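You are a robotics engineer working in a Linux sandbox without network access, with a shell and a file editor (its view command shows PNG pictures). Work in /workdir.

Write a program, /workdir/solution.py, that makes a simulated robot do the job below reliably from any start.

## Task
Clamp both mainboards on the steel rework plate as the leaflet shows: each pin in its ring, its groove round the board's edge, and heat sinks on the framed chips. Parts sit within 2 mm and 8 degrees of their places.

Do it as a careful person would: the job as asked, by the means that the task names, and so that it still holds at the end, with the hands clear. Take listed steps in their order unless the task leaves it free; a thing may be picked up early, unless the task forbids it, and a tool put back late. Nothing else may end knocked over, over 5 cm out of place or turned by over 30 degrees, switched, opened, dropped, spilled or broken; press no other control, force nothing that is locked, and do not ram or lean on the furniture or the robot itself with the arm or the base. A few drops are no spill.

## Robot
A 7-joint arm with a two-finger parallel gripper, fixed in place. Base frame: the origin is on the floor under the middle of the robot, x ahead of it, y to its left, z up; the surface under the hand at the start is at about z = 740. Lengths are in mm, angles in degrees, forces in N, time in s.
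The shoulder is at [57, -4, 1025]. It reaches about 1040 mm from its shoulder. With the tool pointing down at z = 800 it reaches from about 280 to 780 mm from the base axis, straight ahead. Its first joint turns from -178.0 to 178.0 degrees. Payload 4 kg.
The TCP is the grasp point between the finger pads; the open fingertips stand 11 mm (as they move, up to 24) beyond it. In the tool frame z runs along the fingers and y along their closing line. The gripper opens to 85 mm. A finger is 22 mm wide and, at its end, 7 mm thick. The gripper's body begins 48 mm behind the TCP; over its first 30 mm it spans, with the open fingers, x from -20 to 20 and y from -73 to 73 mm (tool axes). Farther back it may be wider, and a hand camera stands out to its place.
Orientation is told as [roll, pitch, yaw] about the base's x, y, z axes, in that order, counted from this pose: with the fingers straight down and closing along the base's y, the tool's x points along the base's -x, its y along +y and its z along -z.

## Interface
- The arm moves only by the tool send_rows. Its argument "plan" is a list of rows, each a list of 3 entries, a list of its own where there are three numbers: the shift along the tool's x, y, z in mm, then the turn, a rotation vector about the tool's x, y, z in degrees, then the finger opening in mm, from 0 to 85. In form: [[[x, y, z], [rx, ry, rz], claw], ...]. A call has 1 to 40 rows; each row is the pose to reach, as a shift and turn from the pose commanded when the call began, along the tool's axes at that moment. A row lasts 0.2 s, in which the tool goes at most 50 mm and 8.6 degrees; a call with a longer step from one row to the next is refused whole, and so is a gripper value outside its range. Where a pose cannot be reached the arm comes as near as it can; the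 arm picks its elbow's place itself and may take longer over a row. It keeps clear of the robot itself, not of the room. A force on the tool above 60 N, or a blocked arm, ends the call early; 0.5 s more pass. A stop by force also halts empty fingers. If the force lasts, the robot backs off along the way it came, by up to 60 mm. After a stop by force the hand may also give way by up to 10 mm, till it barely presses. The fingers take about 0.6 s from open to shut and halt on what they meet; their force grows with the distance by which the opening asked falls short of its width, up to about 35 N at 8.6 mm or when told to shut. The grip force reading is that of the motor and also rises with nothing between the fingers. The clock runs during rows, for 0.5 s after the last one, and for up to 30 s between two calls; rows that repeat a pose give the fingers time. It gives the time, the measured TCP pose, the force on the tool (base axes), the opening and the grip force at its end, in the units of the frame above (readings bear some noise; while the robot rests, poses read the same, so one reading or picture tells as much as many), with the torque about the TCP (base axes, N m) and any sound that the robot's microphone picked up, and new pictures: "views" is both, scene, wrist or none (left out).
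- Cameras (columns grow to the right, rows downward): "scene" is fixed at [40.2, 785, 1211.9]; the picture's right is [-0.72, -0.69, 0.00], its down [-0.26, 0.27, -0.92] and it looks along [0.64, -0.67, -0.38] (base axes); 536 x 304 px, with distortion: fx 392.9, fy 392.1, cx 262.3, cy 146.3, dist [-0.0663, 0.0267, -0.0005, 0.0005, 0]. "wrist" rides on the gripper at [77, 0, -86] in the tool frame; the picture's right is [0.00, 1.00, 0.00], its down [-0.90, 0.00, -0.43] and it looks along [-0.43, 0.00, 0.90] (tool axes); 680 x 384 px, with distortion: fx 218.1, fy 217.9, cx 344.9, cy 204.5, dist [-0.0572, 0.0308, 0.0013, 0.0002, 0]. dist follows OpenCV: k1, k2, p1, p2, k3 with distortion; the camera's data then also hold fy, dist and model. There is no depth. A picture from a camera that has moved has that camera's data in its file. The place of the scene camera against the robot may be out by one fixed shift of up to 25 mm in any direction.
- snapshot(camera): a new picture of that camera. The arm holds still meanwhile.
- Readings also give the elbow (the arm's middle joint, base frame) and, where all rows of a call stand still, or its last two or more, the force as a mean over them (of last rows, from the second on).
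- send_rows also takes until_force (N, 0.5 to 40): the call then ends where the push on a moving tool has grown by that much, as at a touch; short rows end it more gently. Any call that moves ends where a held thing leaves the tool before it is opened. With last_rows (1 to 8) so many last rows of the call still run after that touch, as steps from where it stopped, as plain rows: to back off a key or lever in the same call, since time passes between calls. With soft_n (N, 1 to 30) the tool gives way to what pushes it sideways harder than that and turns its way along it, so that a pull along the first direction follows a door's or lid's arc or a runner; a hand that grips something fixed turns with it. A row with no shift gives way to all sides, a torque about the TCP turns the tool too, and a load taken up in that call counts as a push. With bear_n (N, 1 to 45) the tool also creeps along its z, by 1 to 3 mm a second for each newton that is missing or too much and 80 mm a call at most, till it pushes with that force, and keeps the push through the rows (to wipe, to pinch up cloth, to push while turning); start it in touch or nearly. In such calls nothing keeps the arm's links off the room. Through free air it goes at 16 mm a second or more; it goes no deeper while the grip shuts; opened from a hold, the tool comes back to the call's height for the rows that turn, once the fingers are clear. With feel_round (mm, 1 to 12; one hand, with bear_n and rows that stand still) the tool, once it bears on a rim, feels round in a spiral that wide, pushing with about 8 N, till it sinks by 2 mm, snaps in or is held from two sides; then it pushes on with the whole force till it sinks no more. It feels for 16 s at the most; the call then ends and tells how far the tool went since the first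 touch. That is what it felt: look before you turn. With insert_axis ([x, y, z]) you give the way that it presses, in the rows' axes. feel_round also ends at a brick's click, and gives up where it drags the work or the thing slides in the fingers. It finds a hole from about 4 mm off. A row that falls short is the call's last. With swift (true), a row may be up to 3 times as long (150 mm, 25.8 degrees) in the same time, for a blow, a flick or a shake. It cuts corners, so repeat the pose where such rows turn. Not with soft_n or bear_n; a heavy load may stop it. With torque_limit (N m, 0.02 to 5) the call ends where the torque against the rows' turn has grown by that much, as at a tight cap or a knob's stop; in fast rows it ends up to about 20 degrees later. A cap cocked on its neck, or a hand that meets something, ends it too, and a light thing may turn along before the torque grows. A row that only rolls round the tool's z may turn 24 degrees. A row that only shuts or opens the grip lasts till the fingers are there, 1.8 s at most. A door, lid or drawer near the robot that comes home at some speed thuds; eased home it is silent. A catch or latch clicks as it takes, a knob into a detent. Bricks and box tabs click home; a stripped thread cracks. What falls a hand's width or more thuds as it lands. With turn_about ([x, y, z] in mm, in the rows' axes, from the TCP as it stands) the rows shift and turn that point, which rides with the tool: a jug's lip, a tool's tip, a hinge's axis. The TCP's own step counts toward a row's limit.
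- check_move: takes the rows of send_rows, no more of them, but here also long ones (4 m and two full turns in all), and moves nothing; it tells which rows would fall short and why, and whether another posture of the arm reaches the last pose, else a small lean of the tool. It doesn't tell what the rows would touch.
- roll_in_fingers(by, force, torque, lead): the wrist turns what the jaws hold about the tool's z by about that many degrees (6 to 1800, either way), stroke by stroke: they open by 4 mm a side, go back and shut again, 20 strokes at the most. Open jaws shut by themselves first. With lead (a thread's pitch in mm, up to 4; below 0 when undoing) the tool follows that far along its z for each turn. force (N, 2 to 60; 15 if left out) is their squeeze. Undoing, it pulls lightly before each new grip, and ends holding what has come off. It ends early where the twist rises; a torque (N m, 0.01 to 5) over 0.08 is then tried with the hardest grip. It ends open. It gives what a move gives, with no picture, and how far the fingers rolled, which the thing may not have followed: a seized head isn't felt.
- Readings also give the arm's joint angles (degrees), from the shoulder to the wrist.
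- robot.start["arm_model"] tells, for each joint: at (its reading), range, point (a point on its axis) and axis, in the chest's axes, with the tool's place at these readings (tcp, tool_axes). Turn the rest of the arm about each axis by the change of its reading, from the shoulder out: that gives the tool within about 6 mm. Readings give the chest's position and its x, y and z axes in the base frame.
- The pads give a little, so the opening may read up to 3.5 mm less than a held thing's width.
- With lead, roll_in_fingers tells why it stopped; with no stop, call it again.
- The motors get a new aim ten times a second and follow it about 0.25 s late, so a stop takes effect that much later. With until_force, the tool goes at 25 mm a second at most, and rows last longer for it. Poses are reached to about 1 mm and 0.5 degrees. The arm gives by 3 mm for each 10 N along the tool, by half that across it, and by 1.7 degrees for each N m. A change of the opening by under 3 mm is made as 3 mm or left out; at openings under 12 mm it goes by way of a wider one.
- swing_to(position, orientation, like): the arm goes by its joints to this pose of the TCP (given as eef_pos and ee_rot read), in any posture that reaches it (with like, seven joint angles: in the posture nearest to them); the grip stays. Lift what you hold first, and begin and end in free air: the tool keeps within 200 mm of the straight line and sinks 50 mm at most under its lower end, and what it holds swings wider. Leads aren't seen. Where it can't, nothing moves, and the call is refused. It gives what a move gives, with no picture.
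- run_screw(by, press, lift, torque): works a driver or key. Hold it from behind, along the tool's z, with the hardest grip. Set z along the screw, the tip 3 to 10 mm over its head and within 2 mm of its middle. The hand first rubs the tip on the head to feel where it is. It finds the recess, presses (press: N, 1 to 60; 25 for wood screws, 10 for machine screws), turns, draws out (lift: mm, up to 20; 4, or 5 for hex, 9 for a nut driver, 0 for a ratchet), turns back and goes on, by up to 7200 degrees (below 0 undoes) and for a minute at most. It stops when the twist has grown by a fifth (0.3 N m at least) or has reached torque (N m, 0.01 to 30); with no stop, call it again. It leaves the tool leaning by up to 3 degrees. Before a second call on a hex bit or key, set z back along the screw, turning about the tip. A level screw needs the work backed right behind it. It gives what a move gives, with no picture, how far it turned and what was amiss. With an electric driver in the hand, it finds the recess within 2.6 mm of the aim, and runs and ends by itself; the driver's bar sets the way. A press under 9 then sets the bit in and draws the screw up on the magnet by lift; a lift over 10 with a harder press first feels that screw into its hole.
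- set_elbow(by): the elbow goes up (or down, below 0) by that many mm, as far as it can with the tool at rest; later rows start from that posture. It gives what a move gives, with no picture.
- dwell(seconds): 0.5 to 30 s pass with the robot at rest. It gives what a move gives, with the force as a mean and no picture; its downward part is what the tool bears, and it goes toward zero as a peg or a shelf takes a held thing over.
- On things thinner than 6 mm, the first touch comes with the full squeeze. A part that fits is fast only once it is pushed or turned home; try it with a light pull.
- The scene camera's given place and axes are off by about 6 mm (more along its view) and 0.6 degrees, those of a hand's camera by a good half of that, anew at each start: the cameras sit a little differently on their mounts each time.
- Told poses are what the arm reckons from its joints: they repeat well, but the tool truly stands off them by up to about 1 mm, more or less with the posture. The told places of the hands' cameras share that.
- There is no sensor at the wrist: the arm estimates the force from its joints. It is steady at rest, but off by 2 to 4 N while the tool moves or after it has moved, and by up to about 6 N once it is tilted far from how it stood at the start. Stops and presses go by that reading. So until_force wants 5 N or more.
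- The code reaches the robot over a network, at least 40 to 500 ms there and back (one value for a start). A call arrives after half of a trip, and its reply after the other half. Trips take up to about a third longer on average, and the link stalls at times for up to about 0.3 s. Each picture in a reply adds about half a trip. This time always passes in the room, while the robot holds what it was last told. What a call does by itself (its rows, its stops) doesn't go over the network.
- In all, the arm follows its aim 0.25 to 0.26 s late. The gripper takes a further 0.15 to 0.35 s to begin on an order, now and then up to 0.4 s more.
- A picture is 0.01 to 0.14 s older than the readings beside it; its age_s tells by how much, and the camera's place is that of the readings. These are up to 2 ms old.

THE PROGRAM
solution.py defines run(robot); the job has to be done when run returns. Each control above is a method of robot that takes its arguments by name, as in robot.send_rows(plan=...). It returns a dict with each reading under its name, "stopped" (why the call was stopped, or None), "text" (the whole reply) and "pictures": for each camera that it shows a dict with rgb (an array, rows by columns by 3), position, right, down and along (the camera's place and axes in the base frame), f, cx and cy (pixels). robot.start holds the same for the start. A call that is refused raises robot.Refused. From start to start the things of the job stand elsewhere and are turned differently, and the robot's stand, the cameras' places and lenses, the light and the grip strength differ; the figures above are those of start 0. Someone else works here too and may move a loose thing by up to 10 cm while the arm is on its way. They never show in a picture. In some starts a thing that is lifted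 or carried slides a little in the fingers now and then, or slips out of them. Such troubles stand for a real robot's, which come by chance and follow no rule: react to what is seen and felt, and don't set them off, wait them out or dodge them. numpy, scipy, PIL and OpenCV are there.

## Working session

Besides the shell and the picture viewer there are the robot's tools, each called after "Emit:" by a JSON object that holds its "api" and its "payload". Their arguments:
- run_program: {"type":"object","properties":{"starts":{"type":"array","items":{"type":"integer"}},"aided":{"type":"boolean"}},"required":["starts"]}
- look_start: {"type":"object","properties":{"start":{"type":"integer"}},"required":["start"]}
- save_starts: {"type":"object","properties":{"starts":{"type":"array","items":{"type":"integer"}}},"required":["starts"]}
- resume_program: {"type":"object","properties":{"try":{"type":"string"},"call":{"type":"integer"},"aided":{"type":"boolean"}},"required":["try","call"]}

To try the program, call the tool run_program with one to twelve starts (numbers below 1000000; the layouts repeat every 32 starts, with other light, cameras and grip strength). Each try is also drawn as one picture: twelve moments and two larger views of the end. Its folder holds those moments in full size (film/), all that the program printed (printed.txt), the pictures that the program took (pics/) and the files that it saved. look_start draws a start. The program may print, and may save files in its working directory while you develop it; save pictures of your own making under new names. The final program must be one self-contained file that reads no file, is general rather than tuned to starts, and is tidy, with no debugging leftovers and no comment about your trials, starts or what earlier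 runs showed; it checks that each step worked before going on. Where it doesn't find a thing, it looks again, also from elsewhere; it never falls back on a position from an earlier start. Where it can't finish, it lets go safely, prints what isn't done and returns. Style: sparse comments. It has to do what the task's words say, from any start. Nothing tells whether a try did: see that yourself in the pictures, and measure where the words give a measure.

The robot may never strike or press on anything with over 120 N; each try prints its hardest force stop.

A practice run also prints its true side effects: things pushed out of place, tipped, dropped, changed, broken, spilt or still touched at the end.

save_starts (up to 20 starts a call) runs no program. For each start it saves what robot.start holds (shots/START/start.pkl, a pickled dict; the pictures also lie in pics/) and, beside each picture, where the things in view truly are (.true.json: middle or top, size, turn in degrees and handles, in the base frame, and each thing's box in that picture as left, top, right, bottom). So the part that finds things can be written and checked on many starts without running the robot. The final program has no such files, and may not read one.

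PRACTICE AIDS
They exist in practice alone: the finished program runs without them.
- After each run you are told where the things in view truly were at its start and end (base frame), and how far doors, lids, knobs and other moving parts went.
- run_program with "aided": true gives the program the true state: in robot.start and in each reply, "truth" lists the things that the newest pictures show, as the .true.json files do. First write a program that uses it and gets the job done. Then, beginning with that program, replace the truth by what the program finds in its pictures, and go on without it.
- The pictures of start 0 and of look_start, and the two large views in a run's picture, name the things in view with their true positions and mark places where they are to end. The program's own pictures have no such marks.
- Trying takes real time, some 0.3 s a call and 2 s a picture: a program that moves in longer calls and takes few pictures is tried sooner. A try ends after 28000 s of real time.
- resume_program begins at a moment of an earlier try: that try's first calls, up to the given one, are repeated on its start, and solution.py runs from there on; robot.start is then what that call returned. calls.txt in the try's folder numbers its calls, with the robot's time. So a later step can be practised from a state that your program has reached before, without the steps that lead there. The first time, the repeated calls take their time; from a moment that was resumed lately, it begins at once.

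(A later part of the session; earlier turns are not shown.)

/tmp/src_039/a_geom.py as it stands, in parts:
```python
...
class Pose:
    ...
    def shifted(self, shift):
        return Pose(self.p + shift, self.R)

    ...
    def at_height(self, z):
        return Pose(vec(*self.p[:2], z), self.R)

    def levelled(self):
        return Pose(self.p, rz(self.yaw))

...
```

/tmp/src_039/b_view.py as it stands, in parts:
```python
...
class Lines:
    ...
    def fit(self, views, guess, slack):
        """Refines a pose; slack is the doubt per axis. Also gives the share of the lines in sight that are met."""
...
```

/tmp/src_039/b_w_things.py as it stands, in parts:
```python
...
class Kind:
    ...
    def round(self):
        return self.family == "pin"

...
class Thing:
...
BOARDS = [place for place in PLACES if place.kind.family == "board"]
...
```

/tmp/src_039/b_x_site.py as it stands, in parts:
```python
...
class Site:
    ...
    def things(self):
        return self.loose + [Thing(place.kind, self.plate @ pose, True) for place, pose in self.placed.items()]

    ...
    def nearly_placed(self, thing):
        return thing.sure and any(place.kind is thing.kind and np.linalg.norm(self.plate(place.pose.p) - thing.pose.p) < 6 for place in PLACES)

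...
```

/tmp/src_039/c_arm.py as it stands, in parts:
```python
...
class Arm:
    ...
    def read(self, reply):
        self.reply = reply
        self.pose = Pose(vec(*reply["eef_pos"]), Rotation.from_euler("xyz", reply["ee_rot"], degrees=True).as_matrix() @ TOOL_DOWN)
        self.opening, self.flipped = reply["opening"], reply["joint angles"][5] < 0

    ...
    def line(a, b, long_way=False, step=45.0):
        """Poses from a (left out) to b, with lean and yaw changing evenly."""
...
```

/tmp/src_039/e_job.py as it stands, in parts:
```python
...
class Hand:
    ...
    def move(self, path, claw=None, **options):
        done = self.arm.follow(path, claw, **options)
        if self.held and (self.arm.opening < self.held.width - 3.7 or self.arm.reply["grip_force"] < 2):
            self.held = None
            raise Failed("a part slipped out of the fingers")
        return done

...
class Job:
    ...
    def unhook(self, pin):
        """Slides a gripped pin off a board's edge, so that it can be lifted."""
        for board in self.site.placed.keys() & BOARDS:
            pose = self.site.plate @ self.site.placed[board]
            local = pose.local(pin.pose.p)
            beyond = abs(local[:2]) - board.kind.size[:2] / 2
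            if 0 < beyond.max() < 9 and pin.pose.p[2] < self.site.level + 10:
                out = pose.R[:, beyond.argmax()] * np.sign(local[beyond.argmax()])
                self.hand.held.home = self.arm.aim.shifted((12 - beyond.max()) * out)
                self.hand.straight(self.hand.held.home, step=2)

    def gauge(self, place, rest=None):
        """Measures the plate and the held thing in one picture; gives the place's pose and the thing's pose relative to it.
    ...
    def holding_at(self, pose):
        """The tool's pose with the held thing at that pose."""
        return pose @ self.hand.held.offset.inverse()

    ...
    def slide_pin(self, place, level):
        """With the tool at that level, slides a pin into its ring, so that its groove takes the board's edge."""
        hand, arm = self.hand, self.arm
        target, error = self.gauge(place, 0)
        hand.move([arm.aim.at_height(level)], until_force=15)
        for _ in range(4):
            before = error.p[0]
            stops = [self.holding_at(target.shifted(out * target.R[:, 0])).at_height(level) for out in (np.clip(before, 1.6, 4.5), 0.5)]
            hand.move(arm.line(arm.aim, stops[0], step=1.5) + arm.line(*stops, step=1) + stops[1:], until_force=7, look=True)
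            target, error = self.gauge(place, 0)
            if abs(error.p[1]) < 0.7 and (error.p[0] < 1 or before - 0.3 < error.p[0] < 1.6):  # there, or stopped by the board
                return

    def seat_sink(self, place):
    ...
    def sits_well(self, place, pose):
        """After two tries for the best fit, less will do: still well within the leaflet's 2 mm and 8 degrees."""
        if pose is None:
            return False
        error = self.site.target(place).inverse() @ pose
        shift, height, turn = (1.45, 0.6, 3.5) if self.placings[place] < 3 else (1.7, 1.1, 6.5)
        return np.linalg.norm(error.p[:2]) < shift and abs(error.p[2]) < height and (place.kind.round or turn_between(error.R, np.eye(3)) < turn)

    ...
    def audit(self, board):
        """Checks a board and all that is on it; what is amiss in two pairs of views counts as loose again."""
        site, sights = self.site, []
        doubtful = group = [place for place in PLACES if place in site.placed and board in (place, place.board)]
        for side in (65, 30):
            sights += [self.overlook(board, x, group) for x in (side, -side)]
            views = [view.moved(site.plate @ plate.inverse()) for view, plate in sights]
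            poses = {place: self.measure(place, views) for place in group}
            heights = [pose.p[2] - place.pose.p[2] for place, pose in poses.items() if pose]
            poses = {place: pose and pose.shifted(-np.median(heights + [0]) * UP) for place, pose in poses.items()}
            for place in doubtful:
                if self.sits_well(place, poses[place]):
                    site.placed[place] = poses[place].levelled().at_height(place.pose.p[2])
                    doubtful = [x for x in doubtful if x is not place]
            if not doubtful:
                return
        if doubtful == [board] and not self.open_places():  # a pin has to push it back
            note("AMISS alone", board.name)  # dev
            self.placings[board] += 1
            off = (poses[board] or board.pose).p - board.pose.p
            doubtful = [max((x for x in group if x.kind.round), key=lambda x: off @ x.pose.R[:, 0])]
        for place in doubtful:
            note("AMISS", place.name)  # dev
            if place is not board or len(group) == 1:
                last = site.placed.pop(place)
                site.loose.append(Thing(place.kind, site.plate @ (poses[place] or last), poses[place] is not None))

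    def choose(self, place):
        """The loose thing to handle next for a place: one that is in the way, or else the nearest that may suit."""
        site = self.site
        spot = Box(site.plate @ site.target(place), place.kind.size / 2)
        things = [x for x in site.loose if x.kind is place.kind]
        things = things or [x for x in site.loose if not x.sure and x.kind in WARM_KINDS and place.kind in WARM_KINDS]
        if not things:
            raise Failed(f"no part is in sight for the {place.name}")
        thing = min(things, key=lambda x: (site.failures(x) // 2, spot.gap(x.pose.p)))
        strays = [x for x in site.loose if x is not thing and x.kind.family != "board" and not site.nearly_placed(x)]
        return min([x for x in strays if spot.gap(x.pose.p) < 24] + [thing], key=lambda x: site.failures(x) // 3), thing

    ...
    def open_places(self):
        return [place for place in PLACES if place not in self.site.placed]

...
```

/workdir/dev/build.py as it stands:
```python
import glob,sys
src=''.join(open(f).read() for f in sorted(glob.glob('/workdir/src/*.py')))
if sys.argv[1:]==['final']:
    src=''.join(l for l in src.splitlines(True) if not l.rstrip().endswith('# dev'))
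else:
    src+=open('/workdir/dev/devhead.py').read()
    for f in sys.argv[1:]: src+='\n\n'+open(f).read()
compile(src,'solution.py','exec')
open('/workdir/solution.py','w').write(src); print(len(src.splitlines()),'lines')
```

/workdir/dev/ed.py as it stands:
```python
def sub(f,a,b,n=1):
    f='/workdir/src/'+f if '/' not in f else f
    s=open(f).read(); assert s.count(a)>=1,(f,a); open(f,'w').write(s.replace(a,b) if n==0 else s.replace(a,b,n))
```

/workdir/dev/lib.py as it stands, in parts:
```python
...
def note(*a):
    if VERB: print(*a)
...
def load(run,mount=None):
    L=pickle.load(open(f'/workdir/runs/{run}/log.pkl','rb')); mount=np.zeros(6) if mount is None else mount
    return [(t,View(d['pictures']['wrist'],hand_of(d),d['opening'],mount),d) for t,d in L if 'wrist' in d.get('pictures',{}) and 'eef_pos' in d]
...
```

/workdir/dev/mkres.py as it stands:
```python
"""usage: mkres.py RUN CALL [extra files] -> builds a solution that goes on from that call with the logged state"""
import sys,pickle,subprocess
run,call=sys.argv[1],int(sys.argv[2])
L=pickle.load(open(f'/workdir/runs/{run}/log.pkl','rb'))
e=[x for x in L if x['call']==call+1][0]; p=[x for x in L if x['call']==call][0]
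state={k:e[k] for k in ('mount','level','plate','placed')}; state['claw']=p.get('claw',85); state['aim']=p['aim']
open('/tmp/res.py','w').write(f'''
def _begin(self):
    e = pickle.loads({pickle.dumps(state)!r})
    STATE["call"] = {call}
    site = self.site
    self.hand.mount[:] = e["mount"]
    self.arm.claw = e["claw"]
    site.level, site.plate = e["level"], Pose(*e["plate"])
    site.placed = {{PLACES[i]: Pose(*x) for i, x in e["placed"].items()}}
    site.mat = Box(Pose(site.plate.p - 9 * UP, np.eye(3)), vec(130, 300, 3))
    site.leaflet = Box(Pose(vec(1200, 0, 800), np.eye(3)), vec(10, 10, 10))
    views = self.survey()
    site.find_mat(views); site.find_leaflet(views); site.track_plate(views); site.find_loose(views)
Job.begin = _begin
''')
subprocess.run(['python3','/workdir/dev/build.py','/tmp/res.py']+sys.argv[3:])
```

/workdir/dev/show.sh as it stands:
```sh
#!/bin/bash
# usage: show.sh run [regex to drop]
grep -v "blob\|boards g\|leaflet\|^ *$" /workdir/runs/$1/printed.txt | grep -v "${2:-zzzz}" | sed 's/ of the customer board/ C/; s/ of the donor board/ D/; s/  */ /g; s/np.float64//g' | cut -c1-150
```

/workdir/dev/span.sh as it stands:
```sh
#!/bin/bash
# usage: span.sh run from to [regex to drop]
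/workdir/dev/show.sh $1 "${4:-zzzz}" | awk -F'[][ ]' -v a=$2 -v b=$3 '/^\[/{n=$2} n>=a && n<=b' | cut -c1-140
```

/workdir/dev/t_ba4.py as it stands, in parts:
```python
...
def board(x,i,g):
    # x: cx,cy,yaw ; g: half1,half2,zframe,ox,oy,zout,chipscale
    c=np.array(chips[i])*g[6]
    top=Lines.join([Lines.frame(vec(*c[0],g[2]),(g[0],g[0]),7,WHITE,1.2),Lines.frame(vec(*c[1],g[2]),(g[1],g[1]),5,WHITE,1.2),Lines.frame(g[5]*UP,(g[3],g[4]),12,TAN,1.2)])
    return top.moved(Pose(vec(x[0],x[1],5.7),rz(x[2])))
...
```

```bash
cd /workdir && python3 - <<'E'
exec(open('dev/ed.py').read())
sub('e_job.py','''            stops = [self.holding_at(target.shifted(out * target.R[:, 0])).at_height(level) for out in (np.clip(before, 1.6, 4.5), 0.5)]
            hand.move(arm.line(arm.aim, stops[0], step=1.5) + arm.line(*stops, step=1) + stops[1:], until_force=7, look=True)
            target, error = self.gauge(place, 0)
            if abs(error.p[1]) < 0.7 and (error.p[0] < 1 or before - 0.3 < error.p[0] < 1.6):  # there, or stopped by the board
                return
''','''            for out, step in ((np.clip(before, 1.6, 4.8), 1.5), (0.5, 1)):
                riding = max(arm.pose.p[2] - level - 0.1, 0)
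                start = arm.aim.at_height(np.clip(arm.aim.p[2] - riding, level - 0.9, level))
                goal = self.holding_at(target.shifted(out * target.R[:, 0])).at_height(start.p[2])
                hand.move([start] + arm.line(start, goal, step=step) + [goal], until_force=7, look=out < 1)
                note("   slid %.1f: riding %.2f aim %.2f -> %.2f" % (out, riding, start.p[2] - level, arm.pose.p[2] - level))  # dev
            target, error = self.gauge(place, 0)
            if abs(error.p[1]) < 0.7 and not 1 < error.p[0] < before - 0.3:  # there, or stopped by the board
                return
''')
sub('e_job.py','''        """After two tries for the best fit, less will do: still well within the leaflet's 2 mm and 8 degrees."""''','''        """A small part gets two tries for the best fit. Then less will do, still within the 2 mm and 8 degrees asked for."""''')
sub('e_job.py','''(1.45, 0.6, 3.5) if self.placings[place] < 3 else (1.7, 1.1, 6.5)''','''(1.6, 0.7, 3.5) if place.board and self.placings[place] < 3 else (1.75, 1.1, 6.5)''')
sub('e_job.py','np.median(heights + [0])','np.median(heights + [0, 0])')
sub('e_job.py','''        if doubtful == [board] and not self.open_places():  # a pin has to push it back
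            note("AMISS alone", board.name)  # dev
            self.placings[board] += 1
            off = (poses[board] or board.pose).p - board.pose.p
            doubtful = [max((x for x in group if x.kind.round), key=lambda x: off @ x.pose.R[:, 0])]
        for place in doubtful:
            note("AMISS", place.name)  # dev
            if place is not board or len(group) == 1:
                last = site.placed.pop(place)
                site.loose.append(Thing(place.kind, site.plate @ (poses[place] or last), poses[place] is not None))
''','''        for place in group if board in doubtful else doubtful:
            note("AMISS", place.name)  # dev
            last = site.placed.pop(place)
            site.loose.append(Thing(place.kind, site.plate @ (poses[place] or last), poses[place] is not None))
''')
sub('e_job.py','''"""Checks a board and all that is on it; what is amiss in two pairs of views counts as loose again."""''','''"""Checks a board and all that is on it. What is amiss in two pairs of views counts as loose again, and with the board all does."""''')
sub('e_job.py','''x.kind.family != "board" and not site.nearly_placed(x)]''','''x.kind.family != "board" and not (place.board and site.nearly_placed(x))]''')
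sub('e_job.py','''        for board in self.site.placed.keys() & BOARDS:
            pose = self.site.plate @ self.site.placed[board]
            local = pose.local(pin.pose.p)''','''        for board in (x for x in self.site.things() if x.sure and x.kind.family == "board"):
            pose = board.pose.levelled()
            local = pose.local(pin.pose.p)''')
E
python3 dev/build.py && dev/span.sh 039_start89 196 216 | cut -c1-150 | head -60
```

```text
1791 lines
[196 416] plate moved [-0.1 -0.41 0.17] [-0.02 -0.03 0.05] share [0.97]
[196 416] audit donor board [ 0.6 -0.53 0.12] [ 0.14 -0.39 -0.12] share 0.86
[196 416] audit blue pin D [0.77 0.15 0.18] [0. 0. 0.] share 1.00
[196 416] audit blue pin D [ 1.42 -0.35 0.05] [ 0. -0. -0.] share 0.98
[196 416] audit red pin D [0.73 0.37 0.1 ] [ 0. -0. 0.] share 1.00
[197 418] plate moved [0.03 0.35 0.1 ] [-0.01 -0.03 -0.07] share [0.85]
[198 420] plate moved [-0.02 -0.05 -0.03] [-0.1 0.01 0.1 ] share [0.93]
[198 420] audit donor board [ 0.61 -0.56 0.13] [ 0.27 -0.35 -0.01] share 0.83
[198 420] audit blue pin D [0.79 0.14 0.18] [0. 0. 0.] share 1.00
[198 420] audit blue pin D [ 1.42 -0.36 0.07] [ 0. -0. -0.] share 0.99
[198 420] audit red pin D [0.75 0.33 0.15] [ 0. -0. 0.] share 1.00
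[198 420] AMISS blue pin D
[198 420] == blue pin D blue 15.0 [575.2 40.09 759.62] True
[198 420] plan [-0. 0. 26.35] yaw 90 12 8
[201 427] gripped 14.7 18.9 [ 0.41 -0.2 -0.04]
[201 427] NUDGE [ 1.42 -0.36 -0.06]
[202 428] plate moved [0.13 0.29 0.17] [-0.03 -0.04 -0.01] share [0.98]
[202 428] held share 1.00
[202 428] gauge in hand [-0.05 0.35 -0.26] error [ 1.49 -0.2 -0. ] [-0. -0.3 -0.18]
[204 431] plate moved [-0.57 0.42 -0.03] [-0.08 -0.07 0.06] share [0.86]
[204 431] held share 1.00
[204 431] gauge in hand [-0.37 0.26 0.29] error [-2.1 -0.6 0. ] [-0. -0.2 -0.34]
[207 437] plate moved [ 0.27 -0.38 -0.4 ] [-0.07 -0.06 -0.08] share [0.91]
[208 438] plate moved [ 0.06 -0.14 0.04] [-0.01 0. 0.04] share [0.96]
[208 438] audit donor board [ 2.32 -0.46 -0.47] [-0.08 -0.12 -0.94] share 0.88
[208 438] audit blue pin D [ 3.11 0.31 -0.03] [-0. -0. 0.] share 1.00
[208 438] audit blue pin D [-2.03 -0.8 -0. ] [-0. 0. -0.] share 1.00
[208 438] audit red pin D [ 3.32 -0.79 0.03] [0. 0. 0.] share 1.00
[209 440] plate moved [ 0.15 0.35 -0.08] [-0.02 -0. -0.05] share [0.9]
[210 442] plate moved [-0.42 -0.33 -0.05] [ 0.02 0.02 -0.02] share [0.94]
[210 442] audit donor board [ 2.3 -0.46 -0.43] [ 0.1 -0.1 -0.82] share 0.85
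[210 442] audit blue pin D [ 3.15 0.32 -0.01] [ 0. -0. 0.] share 1.00
[210 442] audit blue pin D [-2.07 -0.83 0.07] [-0. 0. 0.] share 1.00
[210 442] audit red pin D [ 3.33 -0.8 0.04] [ 0. -0. 0.] share 1.00
[210 442] AMISS donor board
[210 442] AMISS blue pin D
[210 442] AMISS blue pin D
[210 442] AMISS red pin D
[210 442] == blue pin D blue 15.0 [581.38 -18.24 759.67] True
[210 442] plan [ 0. 0. 26.35] yaw 0 12 8
[213 447] gripped 15.0 18.7 [-0.08 1.26 -0.58]
[216 453] plate moved [3.23 1.04 0.22] [-0.06 -0. -0.63] share [0.64]
[216 453] held share 1.00
[216 453] gauge in hand [-2.24 0.44 0.01] error [ 6.92 0.07 27.47] [-0.1 -0.2 0.71]
```

```bash
cd /workdir && python3 - <<'E'
exec(open('dev/lib.py').read())
L=pickle.load(open('runs/039_start89/log.pkl','rb'))
for e in L:
    if 200<=e['call']<=206 or 171<=e['call']<=176:
        print(e['call'],e['rows'],e['opts'],'aim',np.round(e['aim'][0],2) if e.get('aim') is not None else None,'pos',e['eef_pos'],'rot',e['ee_rot'],'F',e['force'],'M',e.get('moment'),'op',e['opening'],e['grip_force'],str(e['stopped'])[:200])
print(L[200].keys())
E
```

```text
171 2 {'views': 'none'} aim [574.92  41.8  786.02] pos [574.7, 41.4, 786.1] rot [0.1, -0.1, -89.7] F [1.8, -1.3, 1.2] M [0.16, 0.28, -0.13] op 14.7 18.1 None
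172 1 {'views': 'wrist', 'until_force': 15} aim [574.86  41.7  786.04] pos [574.6, 41.4, 786.1] rot [0.1, -0.1, -89.7] F [1.9, -1.3, 1.2] M [0.16, 0.29, -0.14] op 14.7 18.7 None
173 1 {'views': 'none', 'until_force': 15} aim [574.86  41.7  786.04] pos [574.6, 41.4, 786.1] rot [0.1, -0.1, -89.7] F [1.9, -1.2, 1.2] M [0.15, 0.29, -0.13] op 14.7 18.2 None
174 6 {'views': 'wrist', 'until_force': 7} aim [575.08  36.31 786.04] pos [575.8, 38.7, 786.2] rot [0.1, -0.1, -90.2] F [0.4, -0.5, 0.5] M [0.06, 0.11, -0.21] op 14.7 18.6 stopped in row 4: the force on the tool changed by as much as was asked; the commanded pose now lies on the row's line, as far along as the tool got
175 4 {'views': 'wrist', 'until_force': 7} aim [574.61  37.61 786.04] pos [574.7, 38.7, 786.5] rot [0.1, -0.1, -90.2] F [0.4, 0.1, 0.7] M [0.03, 0.08, -0.11] op 14.7 19.1 None
176 1 {'views': 'none', 'until_force': 15} aim [574.7  38.7 786.5] pos [574.7, 38.7, 786.5] rot [0.1, 0.0, -90.2] F [0.3, 0.1, 0.6] M [0.02, 0.03, -0.12] op 14.7 18.7 None
200 6 {'views': 'none', 'until_force': 7} aim [575.2   40.09 785.96] pos [575.2, 40.6, 785.8] rot [0.2, -0.2, -90.0] F [0.7, 0.4, 1.1] M [-0.03, 0.03, -0.09] op 27.3 0.0 None
201 2 {'views': 'none'} aim [575.2   40.09 785.96] pos [575.0, 40.5, 786.0] rot [0.0, 0.3, -90.1] F [0.0, 1.4, 0.5] M [-0.13, -0.08, -0.06] op 14.7 18.9 None
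202 1 {'views': 'wrist', 'until_force': 15} aim [575.15  40.19 785.97] pos [575.0, 40.5, 786.0] rot [0.0, 0.3, -90.1] F [0.1, 1.5, 0.5] M [-0.15, -0.07, -0.08] op 14.7 18.8 None
203 1 {'views': 'none', 'until_force': 15} aim [575.15  40.19 785.97] pos [575.0, 40.5, 786.0] rot [0.0, 0.3, -90.1] F [0.0, 1.5, 0.5] M [-0.15, -0.1, -0.08] op 14.7 17.9 None
204 4 {'views': 'wrist', 'until_force': 7} aim [574.8   39.65 785.97] pos [575.6, 37.9, 786.1] rot [0.0, 0.2, -90.2] F [0.6, 2.0, 1.4] M [-0.21, 0.07, -0.14] op 14.7 18.4 stopped in row 4: the force on the tool changed by as much as was asked; the commanded pose now lies on the row's line, as far along as the tool got
205 2 {'views': 'none'} aim [575.6  37.9 786.1] pos [575.6, 37.9, 786.2] rot [0.0, 0.2, -90.2] F [1.3, 1.4, 0.9] M [-0.21, 0.09, -0.15] op 22.8 0.0 None
206 3 {'views': 'none'} aim [575.6   37.9  803.75] pos [575.7, 37.9, 804.0] rot [0.0, 0.2, -90.2] F [0.2, -0.7, 1.3] M [0.17, -0.02, -0.12] op 22.8 0.1 None
dict_keys(['stopped', 'text', 'clock', 'eef_pos', 'ee_rot', 'force', 'mean force', 'moment', 'opening', 'grip_force', 'joint angles', 'elbow', "joints allow a turn about the tool's z of", 'chest position', 'chest axes', 'call', 'name', 'opts', 'pic', 'claw', 'rows', 'aim', 'mount', 'level', 'plate', 'held', 'placed'])
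```

```bash
cd /workdir && python3 - <<'E'
exec(open('dev/lib.py').read())
import collections,os
C=collections.Counter(); T=collections.Counter()
for d in sorted(glob.glob('runs/03[679]_*')):
    try: L=pickle.load(open(d+'/log.pkl','rb'))
    except: continue
    for i,e in enumerate(L):
        if d.endswith('039_start89') and e['call']>210: break
        k=(e['opts'].get('until_force'), bool(e.get('held')) and e['held'][1])
        T[k]+=1
        if e['stopped']:
            C[k]+=1
            if k[0]!=5: print(d[-11:],e['call'],k,e['rows'],'d',np.round(np.array(e['eef_pos'])-e['aim'][0],1),e['force'],e['stopped'][:30])
print({k:(C[k],T[k]) for k in T if C[k]})
E
```

```text
036_start37 242 (None, np.float64(16.0)) 14 d [ -5.7 277.6  -1.3] [-1.1, 0.3, -0.1] stopped in row 4: the held thi
036_start37 254 (None, np.float64(16.0)) 13 d [ -3.3 130.4  -1.4] [-1.4, -0.3, -0.2] stopped in row 7: the held thi
037_start78 169 (7, np.float64(15.0)) 10 d [2.4 0.  1. ] [-1.3, 0.9, 1.2] stopped in row 9: the force on
037_start80 230 (None, False) 2 d [0.9 1.1 3. ] [-1.0, 0.1, -0.4] stopped in row 2: the held thi
037_start85 283 (None, np.float64(11.0)) 11 d [-49.   -1.8   0.3] [1.3, -0.9, 1.2] stopped in row 6: the held thi
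037_start86 237 (None, np.float64(16.0)) 7 d [ 0.6 -0.3 -0. ] [-0.4, -0.3, 0.7] stopped in row 6: the held thi
039_start68 318 (None, np.float64(11.0)) 13 d [-89.7 250.4  -0.4] [-0.8, 0.2, 0.7] stopped in row 3: the held thi
039_start71 201 (None, np.float64(16.0)) 22 d [ 54.4 -21.4   0.1] [1.2, -0.7, -0.5] stopped in row 15: the held th
039_start71 313 (None, np.float64(11.0)) 10 d [ 0.2 -0.4 -0.2] [1.2, 0.6, 1.0] stopped in row 10: the held th
039_start89 174 (7, np.float64(15.0)) 6 d [0.7 2.4 0.2] [0.4, -0.5, 0.5] stopped in row 4: the force on
039_start89 204 (7, np.float64(15.0)) 4 d [ 0.8 -1.7  0.1] [0.6, 2.0, 1.4] stopped in row 4: the force on
039_start90 217 (None, np.float64(16.0)) 9 d [13.  -1.5 -0.4] [-0.7, 2.4, -0.1] stopped in row 7: the held thi
039_start96 23 (None, np.float64(46.0)) 14 d [ 72.7 127.2  -0.2] [1.4, -0.3, 2.0] stopped in row 6: the held thi
039_start96 35 (12, False) 40 d [102.7  -6.3   1.3] [-2.0, -0.4, 4.9] stopped in row 21: the force o
039_start96 67 (12, False) 28 d [  4.9 -11.    3.8] [-1.8, -0.6, 3.8] stopped in row 24: the force o
{(None, False): (1, 6000), (5, False): (38, 38), (None, np.float64(46.0)): (1, 143), (5, np.float64(46.0)): (81, 81), (7, np.float64(15.0)): (3, 791), (5, np.float64(15.0)): (361, 362), (None, np.float64(16.0)): (5, 175), (5, np.float64(16.0)): (81, 82), (None, np.float64(11.0)): (3, 142), (5, np.float64(11.0)): (67, 68), (12, False): (2, 4)}
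```

```bash
cd /workdir && python3 - <<'E'
exec(open('dev/ed.py').read())
sub('e_job.py','+ [goal], until_force=7, look=out < 1)','+ [goal], until_force=20, look=out < 1)')
E
python3 dev/mkres.py 039_start89 206
```

```text
1807 lines
```

Emit:
{"api": "resume_program", "payload": {"try": "039_start89", "call": 206}}

```text
start 89: the program ran to its end; ended at 932 s after 214 calls; force stops 0; side effects: none; picture: runs/040_start89/film.png
truly, at the start (base frame, mm): customer mainboard middle [665.0, 235.0, 756.0], turned -90.0 degrees; donor mainboard middle [665.0, 330.0, 756.0], turned -90.0 degrees; steel rework plate middle [575.0, 65.0, 753.0], turned -90.0 degrees; red clamp pin middle [708.0, 129.0, 754.0], turned 122.0 degrees; red clamp pin middle [710.0, 76.0, 754.0], turned 58.0 degrees; blue clamp pin middle [471.0, -171.0, 754.0], turned 178.0 degrees; blue clamp pin middle [678.0, -164.0, 754.0], turned -128.0 degrees; yellow clamp pin middle [574.0, -245.0, 754.0], turned -90.0 degrees; red clamp pin middle [453.0, 83.0, 754.0], turned 42.0 degrees; red clamp pin middle [718.0, 30.0, 754.0], turned 16.0 degrees; blue clamp pin middle [581.0, -115.0, 754.0], turned -121.0 degrees; blue clamp pin middle [465.0, -92.0, 754.0], turned 127.0 degrees; large heat sink middle [676.0, 39.0, 751.0], turned -84.0 degrees; small heat sink middle [430.0, -19.0, 745.0], turned 124.0 degrees; large heat sink middle [545.0, 380.0, 751.0], turned -112.0 degrees; small heat sink middle [396.0, 96.0, 745.0], turned 138.0 degrees
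truly, at the end (base frame, mm): customer mainboard middle [570.0, 117.0, 758.0], turned -88.0 degrees; donor mainboard middle [573.0, 3.0, 757.0], turned -89.0 degrees; steel rework plate middle [572.0, 62.0, 753.0], turned -88.0 degrees; red clamp pin middle [610.0, 124.0, 760.0], turned 123.0 degrees; red clamp pin middle [524.0, -181.0, 754.0], turned 26.0 degrees; blue clamp pin middle [506.0, -110.0, 754.0], turned -100.0 degrees; blue clamp pin middle [582.0, -105.0, 754.0], turned 40.0 degrees; yellow clamp pin middle [587.0, 90.0, 760.0], turned -59.0 degrees; red clamp pin middle [531.0, 112.0, 760.0], turned 73.0 degrees; red clamp pin middle [600.0, -180.0, 754.0], turned 0.0 degrees; blue clamp pin middle [572.0, 145.0, 760.0], turned -105.0 degrees; blue clamp pin middle [555.0, 89.0, 760.0], turned 143.0 degrees; large heat sink middle [676.0, 39.0, 751.0], turned -84.0 degrees; small heat sink middle [430.0, -19.0, 745.0], turned 124.0 degrees; large heat sink middle [545.0, 380.0, 751.0], turned -112.0 degrees; small heat sink middle [396.0, 96.0, 745.0], turned 138.0 degrees
```

```bash
cd /workdir && dev/show.sh 040_start89 "plate moved\|held share\|blob\|feel\|audit .* pin C\|gauge" | cut -c1-140 | head -70; dev/show.sh 040_start89 | tail -5
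```

```text
[210 444] == red pin D red 15.0 [709.97 75.1 753.68] False
[212 458] upright red [710.35 74.86 753.5 ] dz -0.18 share 0.94 coloured 1.00
[212 458] == red pin D red 15.0 [710.35 74.86 753.68] True
[212 458] plan [ 0. 0. 24.85] yaw 15 12 8
[213 461] in sight 0.42
[215 464] gripped 14.7 19.0 [0.03 0.07 0.03]
[222 477] slid 4.8: riding 0.00 aim 0.00 -> -0.10
[223 479] slid 0.5: riding 0.00 aim 0.00 -> 0.10
[224 480] slid 3.1: riding 0.00 aim 0.00 -> 0.10
[225 482] slid 0.5: riding 0.00 aim 0.00 -> 0.10
[229 488] audit donor board [ 2.32 -0.45 -0.36] [ 0.07 -0.22 -0.97] share 0.92
[229 488] audit blue pin D [3.07 0.31 0.21] [0. 0. 0.] share 1.00
[229 488] audit blue pin D [-2.1 -0.79 0.07] [0. 0. 0.] share 0.98
[229 488] audit red pin D [ 3.26 -0.81 0.25] [-0. -0. 0.] share 1.00
[229 488] audit red pin D [ 2.98 -0.28 0.24] [-0. 0. 0.] share 1.00
[231 492] audit donor board [ 2.31 -0.48 -0.3 ] [ 0.19 -0.29 -0.89] share 0.90
[231 492] audit blue pin D [3.1 0.32 0.25] [0. 0. 0.] share 1.00
[231 492] audit blue pin D [-2.12 -0.79 0.13] [0. 0. 0.] share 0.99
[231 492] audit red pin D [ 3.27 -0.82 0.23] [-0. -0. 0.] share 1.00
[231 492] audit red pin D [ 3.02 -0.22 0.26] [-0. 0. 0.] share 1.00
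[231 492] AMISS donor board
[231 492] AMISS blue pin D
[231 492] AMISS blue pin D
[231 492] AMISS red pin D
[231 492] AMISS red pin D
[231 492] == donor board blue 15.0 [581.73 -18.03 759.8 ] True
[231 492] restage [ 0. -0. 24.85] slants 0 0 end tilt 0 [ 581.5 -104.5 753.68]
[234 502] gripped 14.7 18.8 [-0.35 -2.94 -2.55]
[243 516] == donor board blue 15.0 [576.21 37.09 759.68] True
[243 516] restage [-0. 0. 24.85] slants 0 0 end tilt 0 [ 506.5 -104.5 753.68]
[246 522] gripped 14.7 18.8 [-0.81 0.52 0.43]
[255 538] == donor board red 15.0 [617.39 5.32 759.78] True
[255 538] restage [ 7.47 -0. 20.53] slants 20 20 end tilt 0 [ 596.5 -179.5 753.68]
[258 546] gripped 14.7 17.9 [-0.25 -0.48 -0.22]
[267 562] == donor board red 15.0 [533.7 17.37 759.81] True
[267 562] restage [ 4.05 0. 22.99] slants 10 10 end tilt 0 [ 521.5 -179.5 753.68]
[270 569] gripped 14.7 18.9 [ 0.99 1.27 -0.13]
[279 584] == donor board green 46.0 [574.94 9.83 756.95] True
[279 584] plan [-0. -0. 17.89] yaw -1 12 8
[282 591] gripped 41.6 1.9 [ 1.56 1.61 -3.15]
Looking again: the fingers did not close on the part as planned.
[288 604] == donor board green 46.0 [576.83 4.35 754.68] False
[291 610] board green [(0.39), (0.56)] [577.71 4.52 757.15] yaw -88.3 tilt 0.2 share 0.87
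[291 610] == donor board green 46.0 [577.71 4.52 757.38] True
[291 610] plan [-0. -0. 16.99] yaw 2 12 8
[294 619] gripped 45.8 18.5 [ 0.12 -0.77 -0.13]
[295 620] STOP stopped in row 4: the held thing left the tool; the commanded pose is now the measured one
Looking again: a part slipped out of the fingers.
[300 630] == donor board green 46.0 [575.71 3.99 754.68] False
[303 637] board green [(0.43), (0.55)] [577.13 4.25 756.91] yaw -88.5 tilt 0.3 share 0.93
[303 637] == donor board green 46.0 [577.13 4.25 757.38] True
[303 637] plan [ 0. 0. 11.6] yaw 91 12 8
[306 647] gripped 70.0 19.1 [-0.04 -0.43 -0.32]
Looking again: the plate is not where it was.
[310 655] STOP stopped in row 5: the held thing left the tool; the commanded pose is now the measured one
[315 666] == donor board green 46.0 [575.8 1.83 754.68] False
[318 673] board green [(0.4), (0.67)] [576.99 1.93 756.95] yaw -88.4 tilt 0.4 share 0.89
[318 673] == donor board green 46.0 [576.99 1.93 757.38] True
[318 673] plan [-0. -0. 17.89] yaw 2 12 8
[321 683] gripped 45.8 19.1 [-0.16 -1.07 -0.03]
[322 684] STOP stopped in row 4: the held thing left the tool; the commanded pose is now the measured one
Looking again: a part slipped out of the fingers.
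[327 694] == donor board green 46.0 [576.25 2.76 754.68] False
[330 701] board green [(0.38), (0.61)] [576. 1.94 756.71] yaw -88.6 tilt 0.3 share 0.89
[330 701] == donor board green 46.0 [576. 1.94 757.38] True
[330 701] plan [ -0. -13. 16.99] yaw 1 12 8
[333 711] gripped 45.8 19.6 [-0.27 -1.2 -0.73]
[334 713] STOP stopped in row 4: the held thing left the tool; the commanded pose is now the measured one
Looking again: a part slipped out of the fingers.
[339 723] == donor board green 46.0 [573.22 2.07 754.68] False
 File "solution.py", line 1707, in work
 raise Failed("too many tries")
<run_path>.Failed: too many tries
Stopped: too many tries. Not done: donor board, blue pin D, blue pin of the donor board, red pin of the donor board, red pin of the donor board, large
[420 932] END
```

View /workdir/runs/040_start89/film.png

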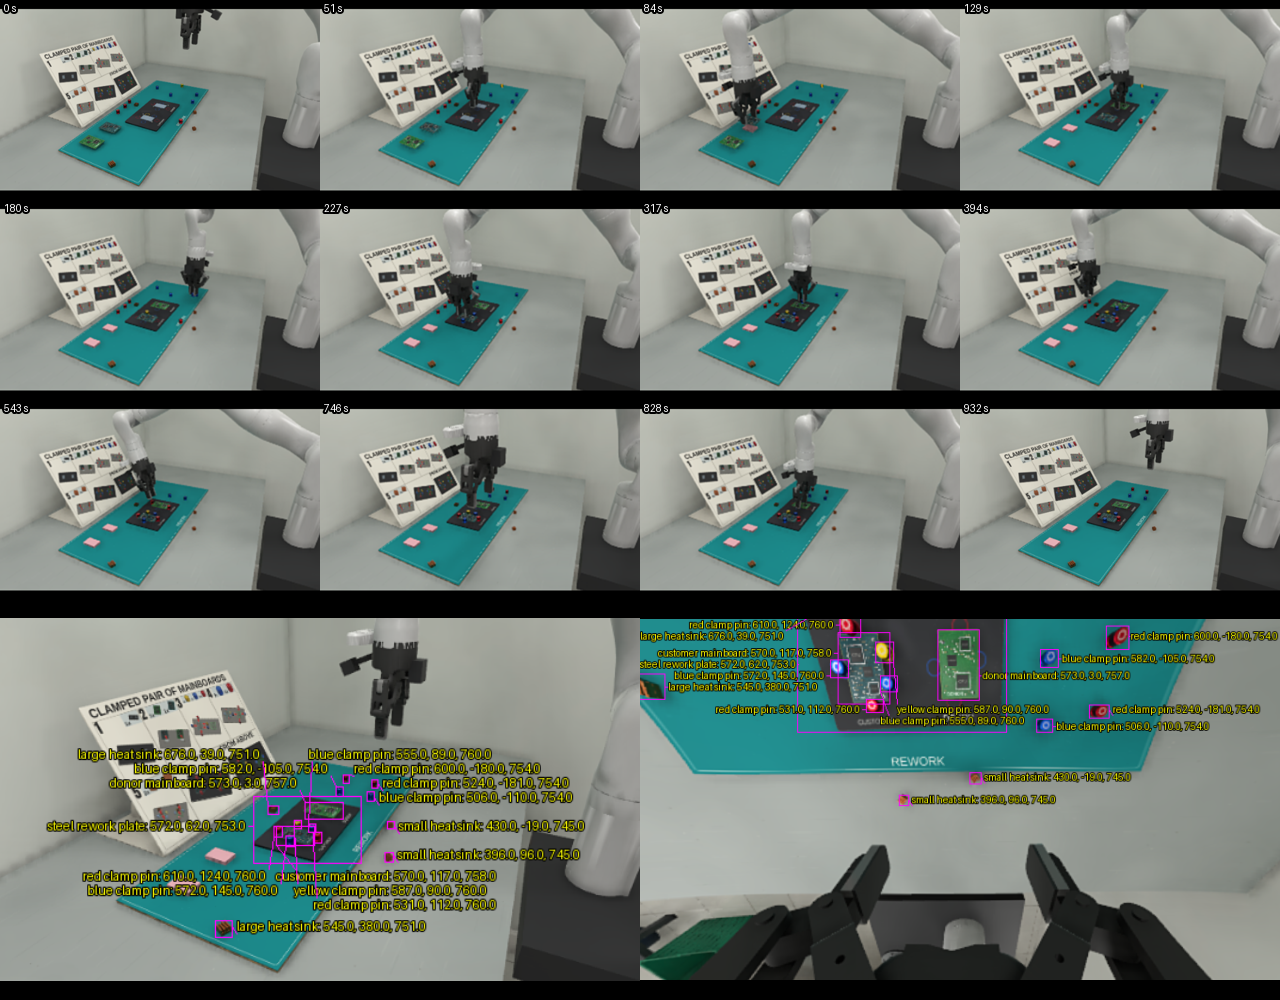

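```bash
cd /workdir && python3 dev/build.py
```

```text
1791 lines
```

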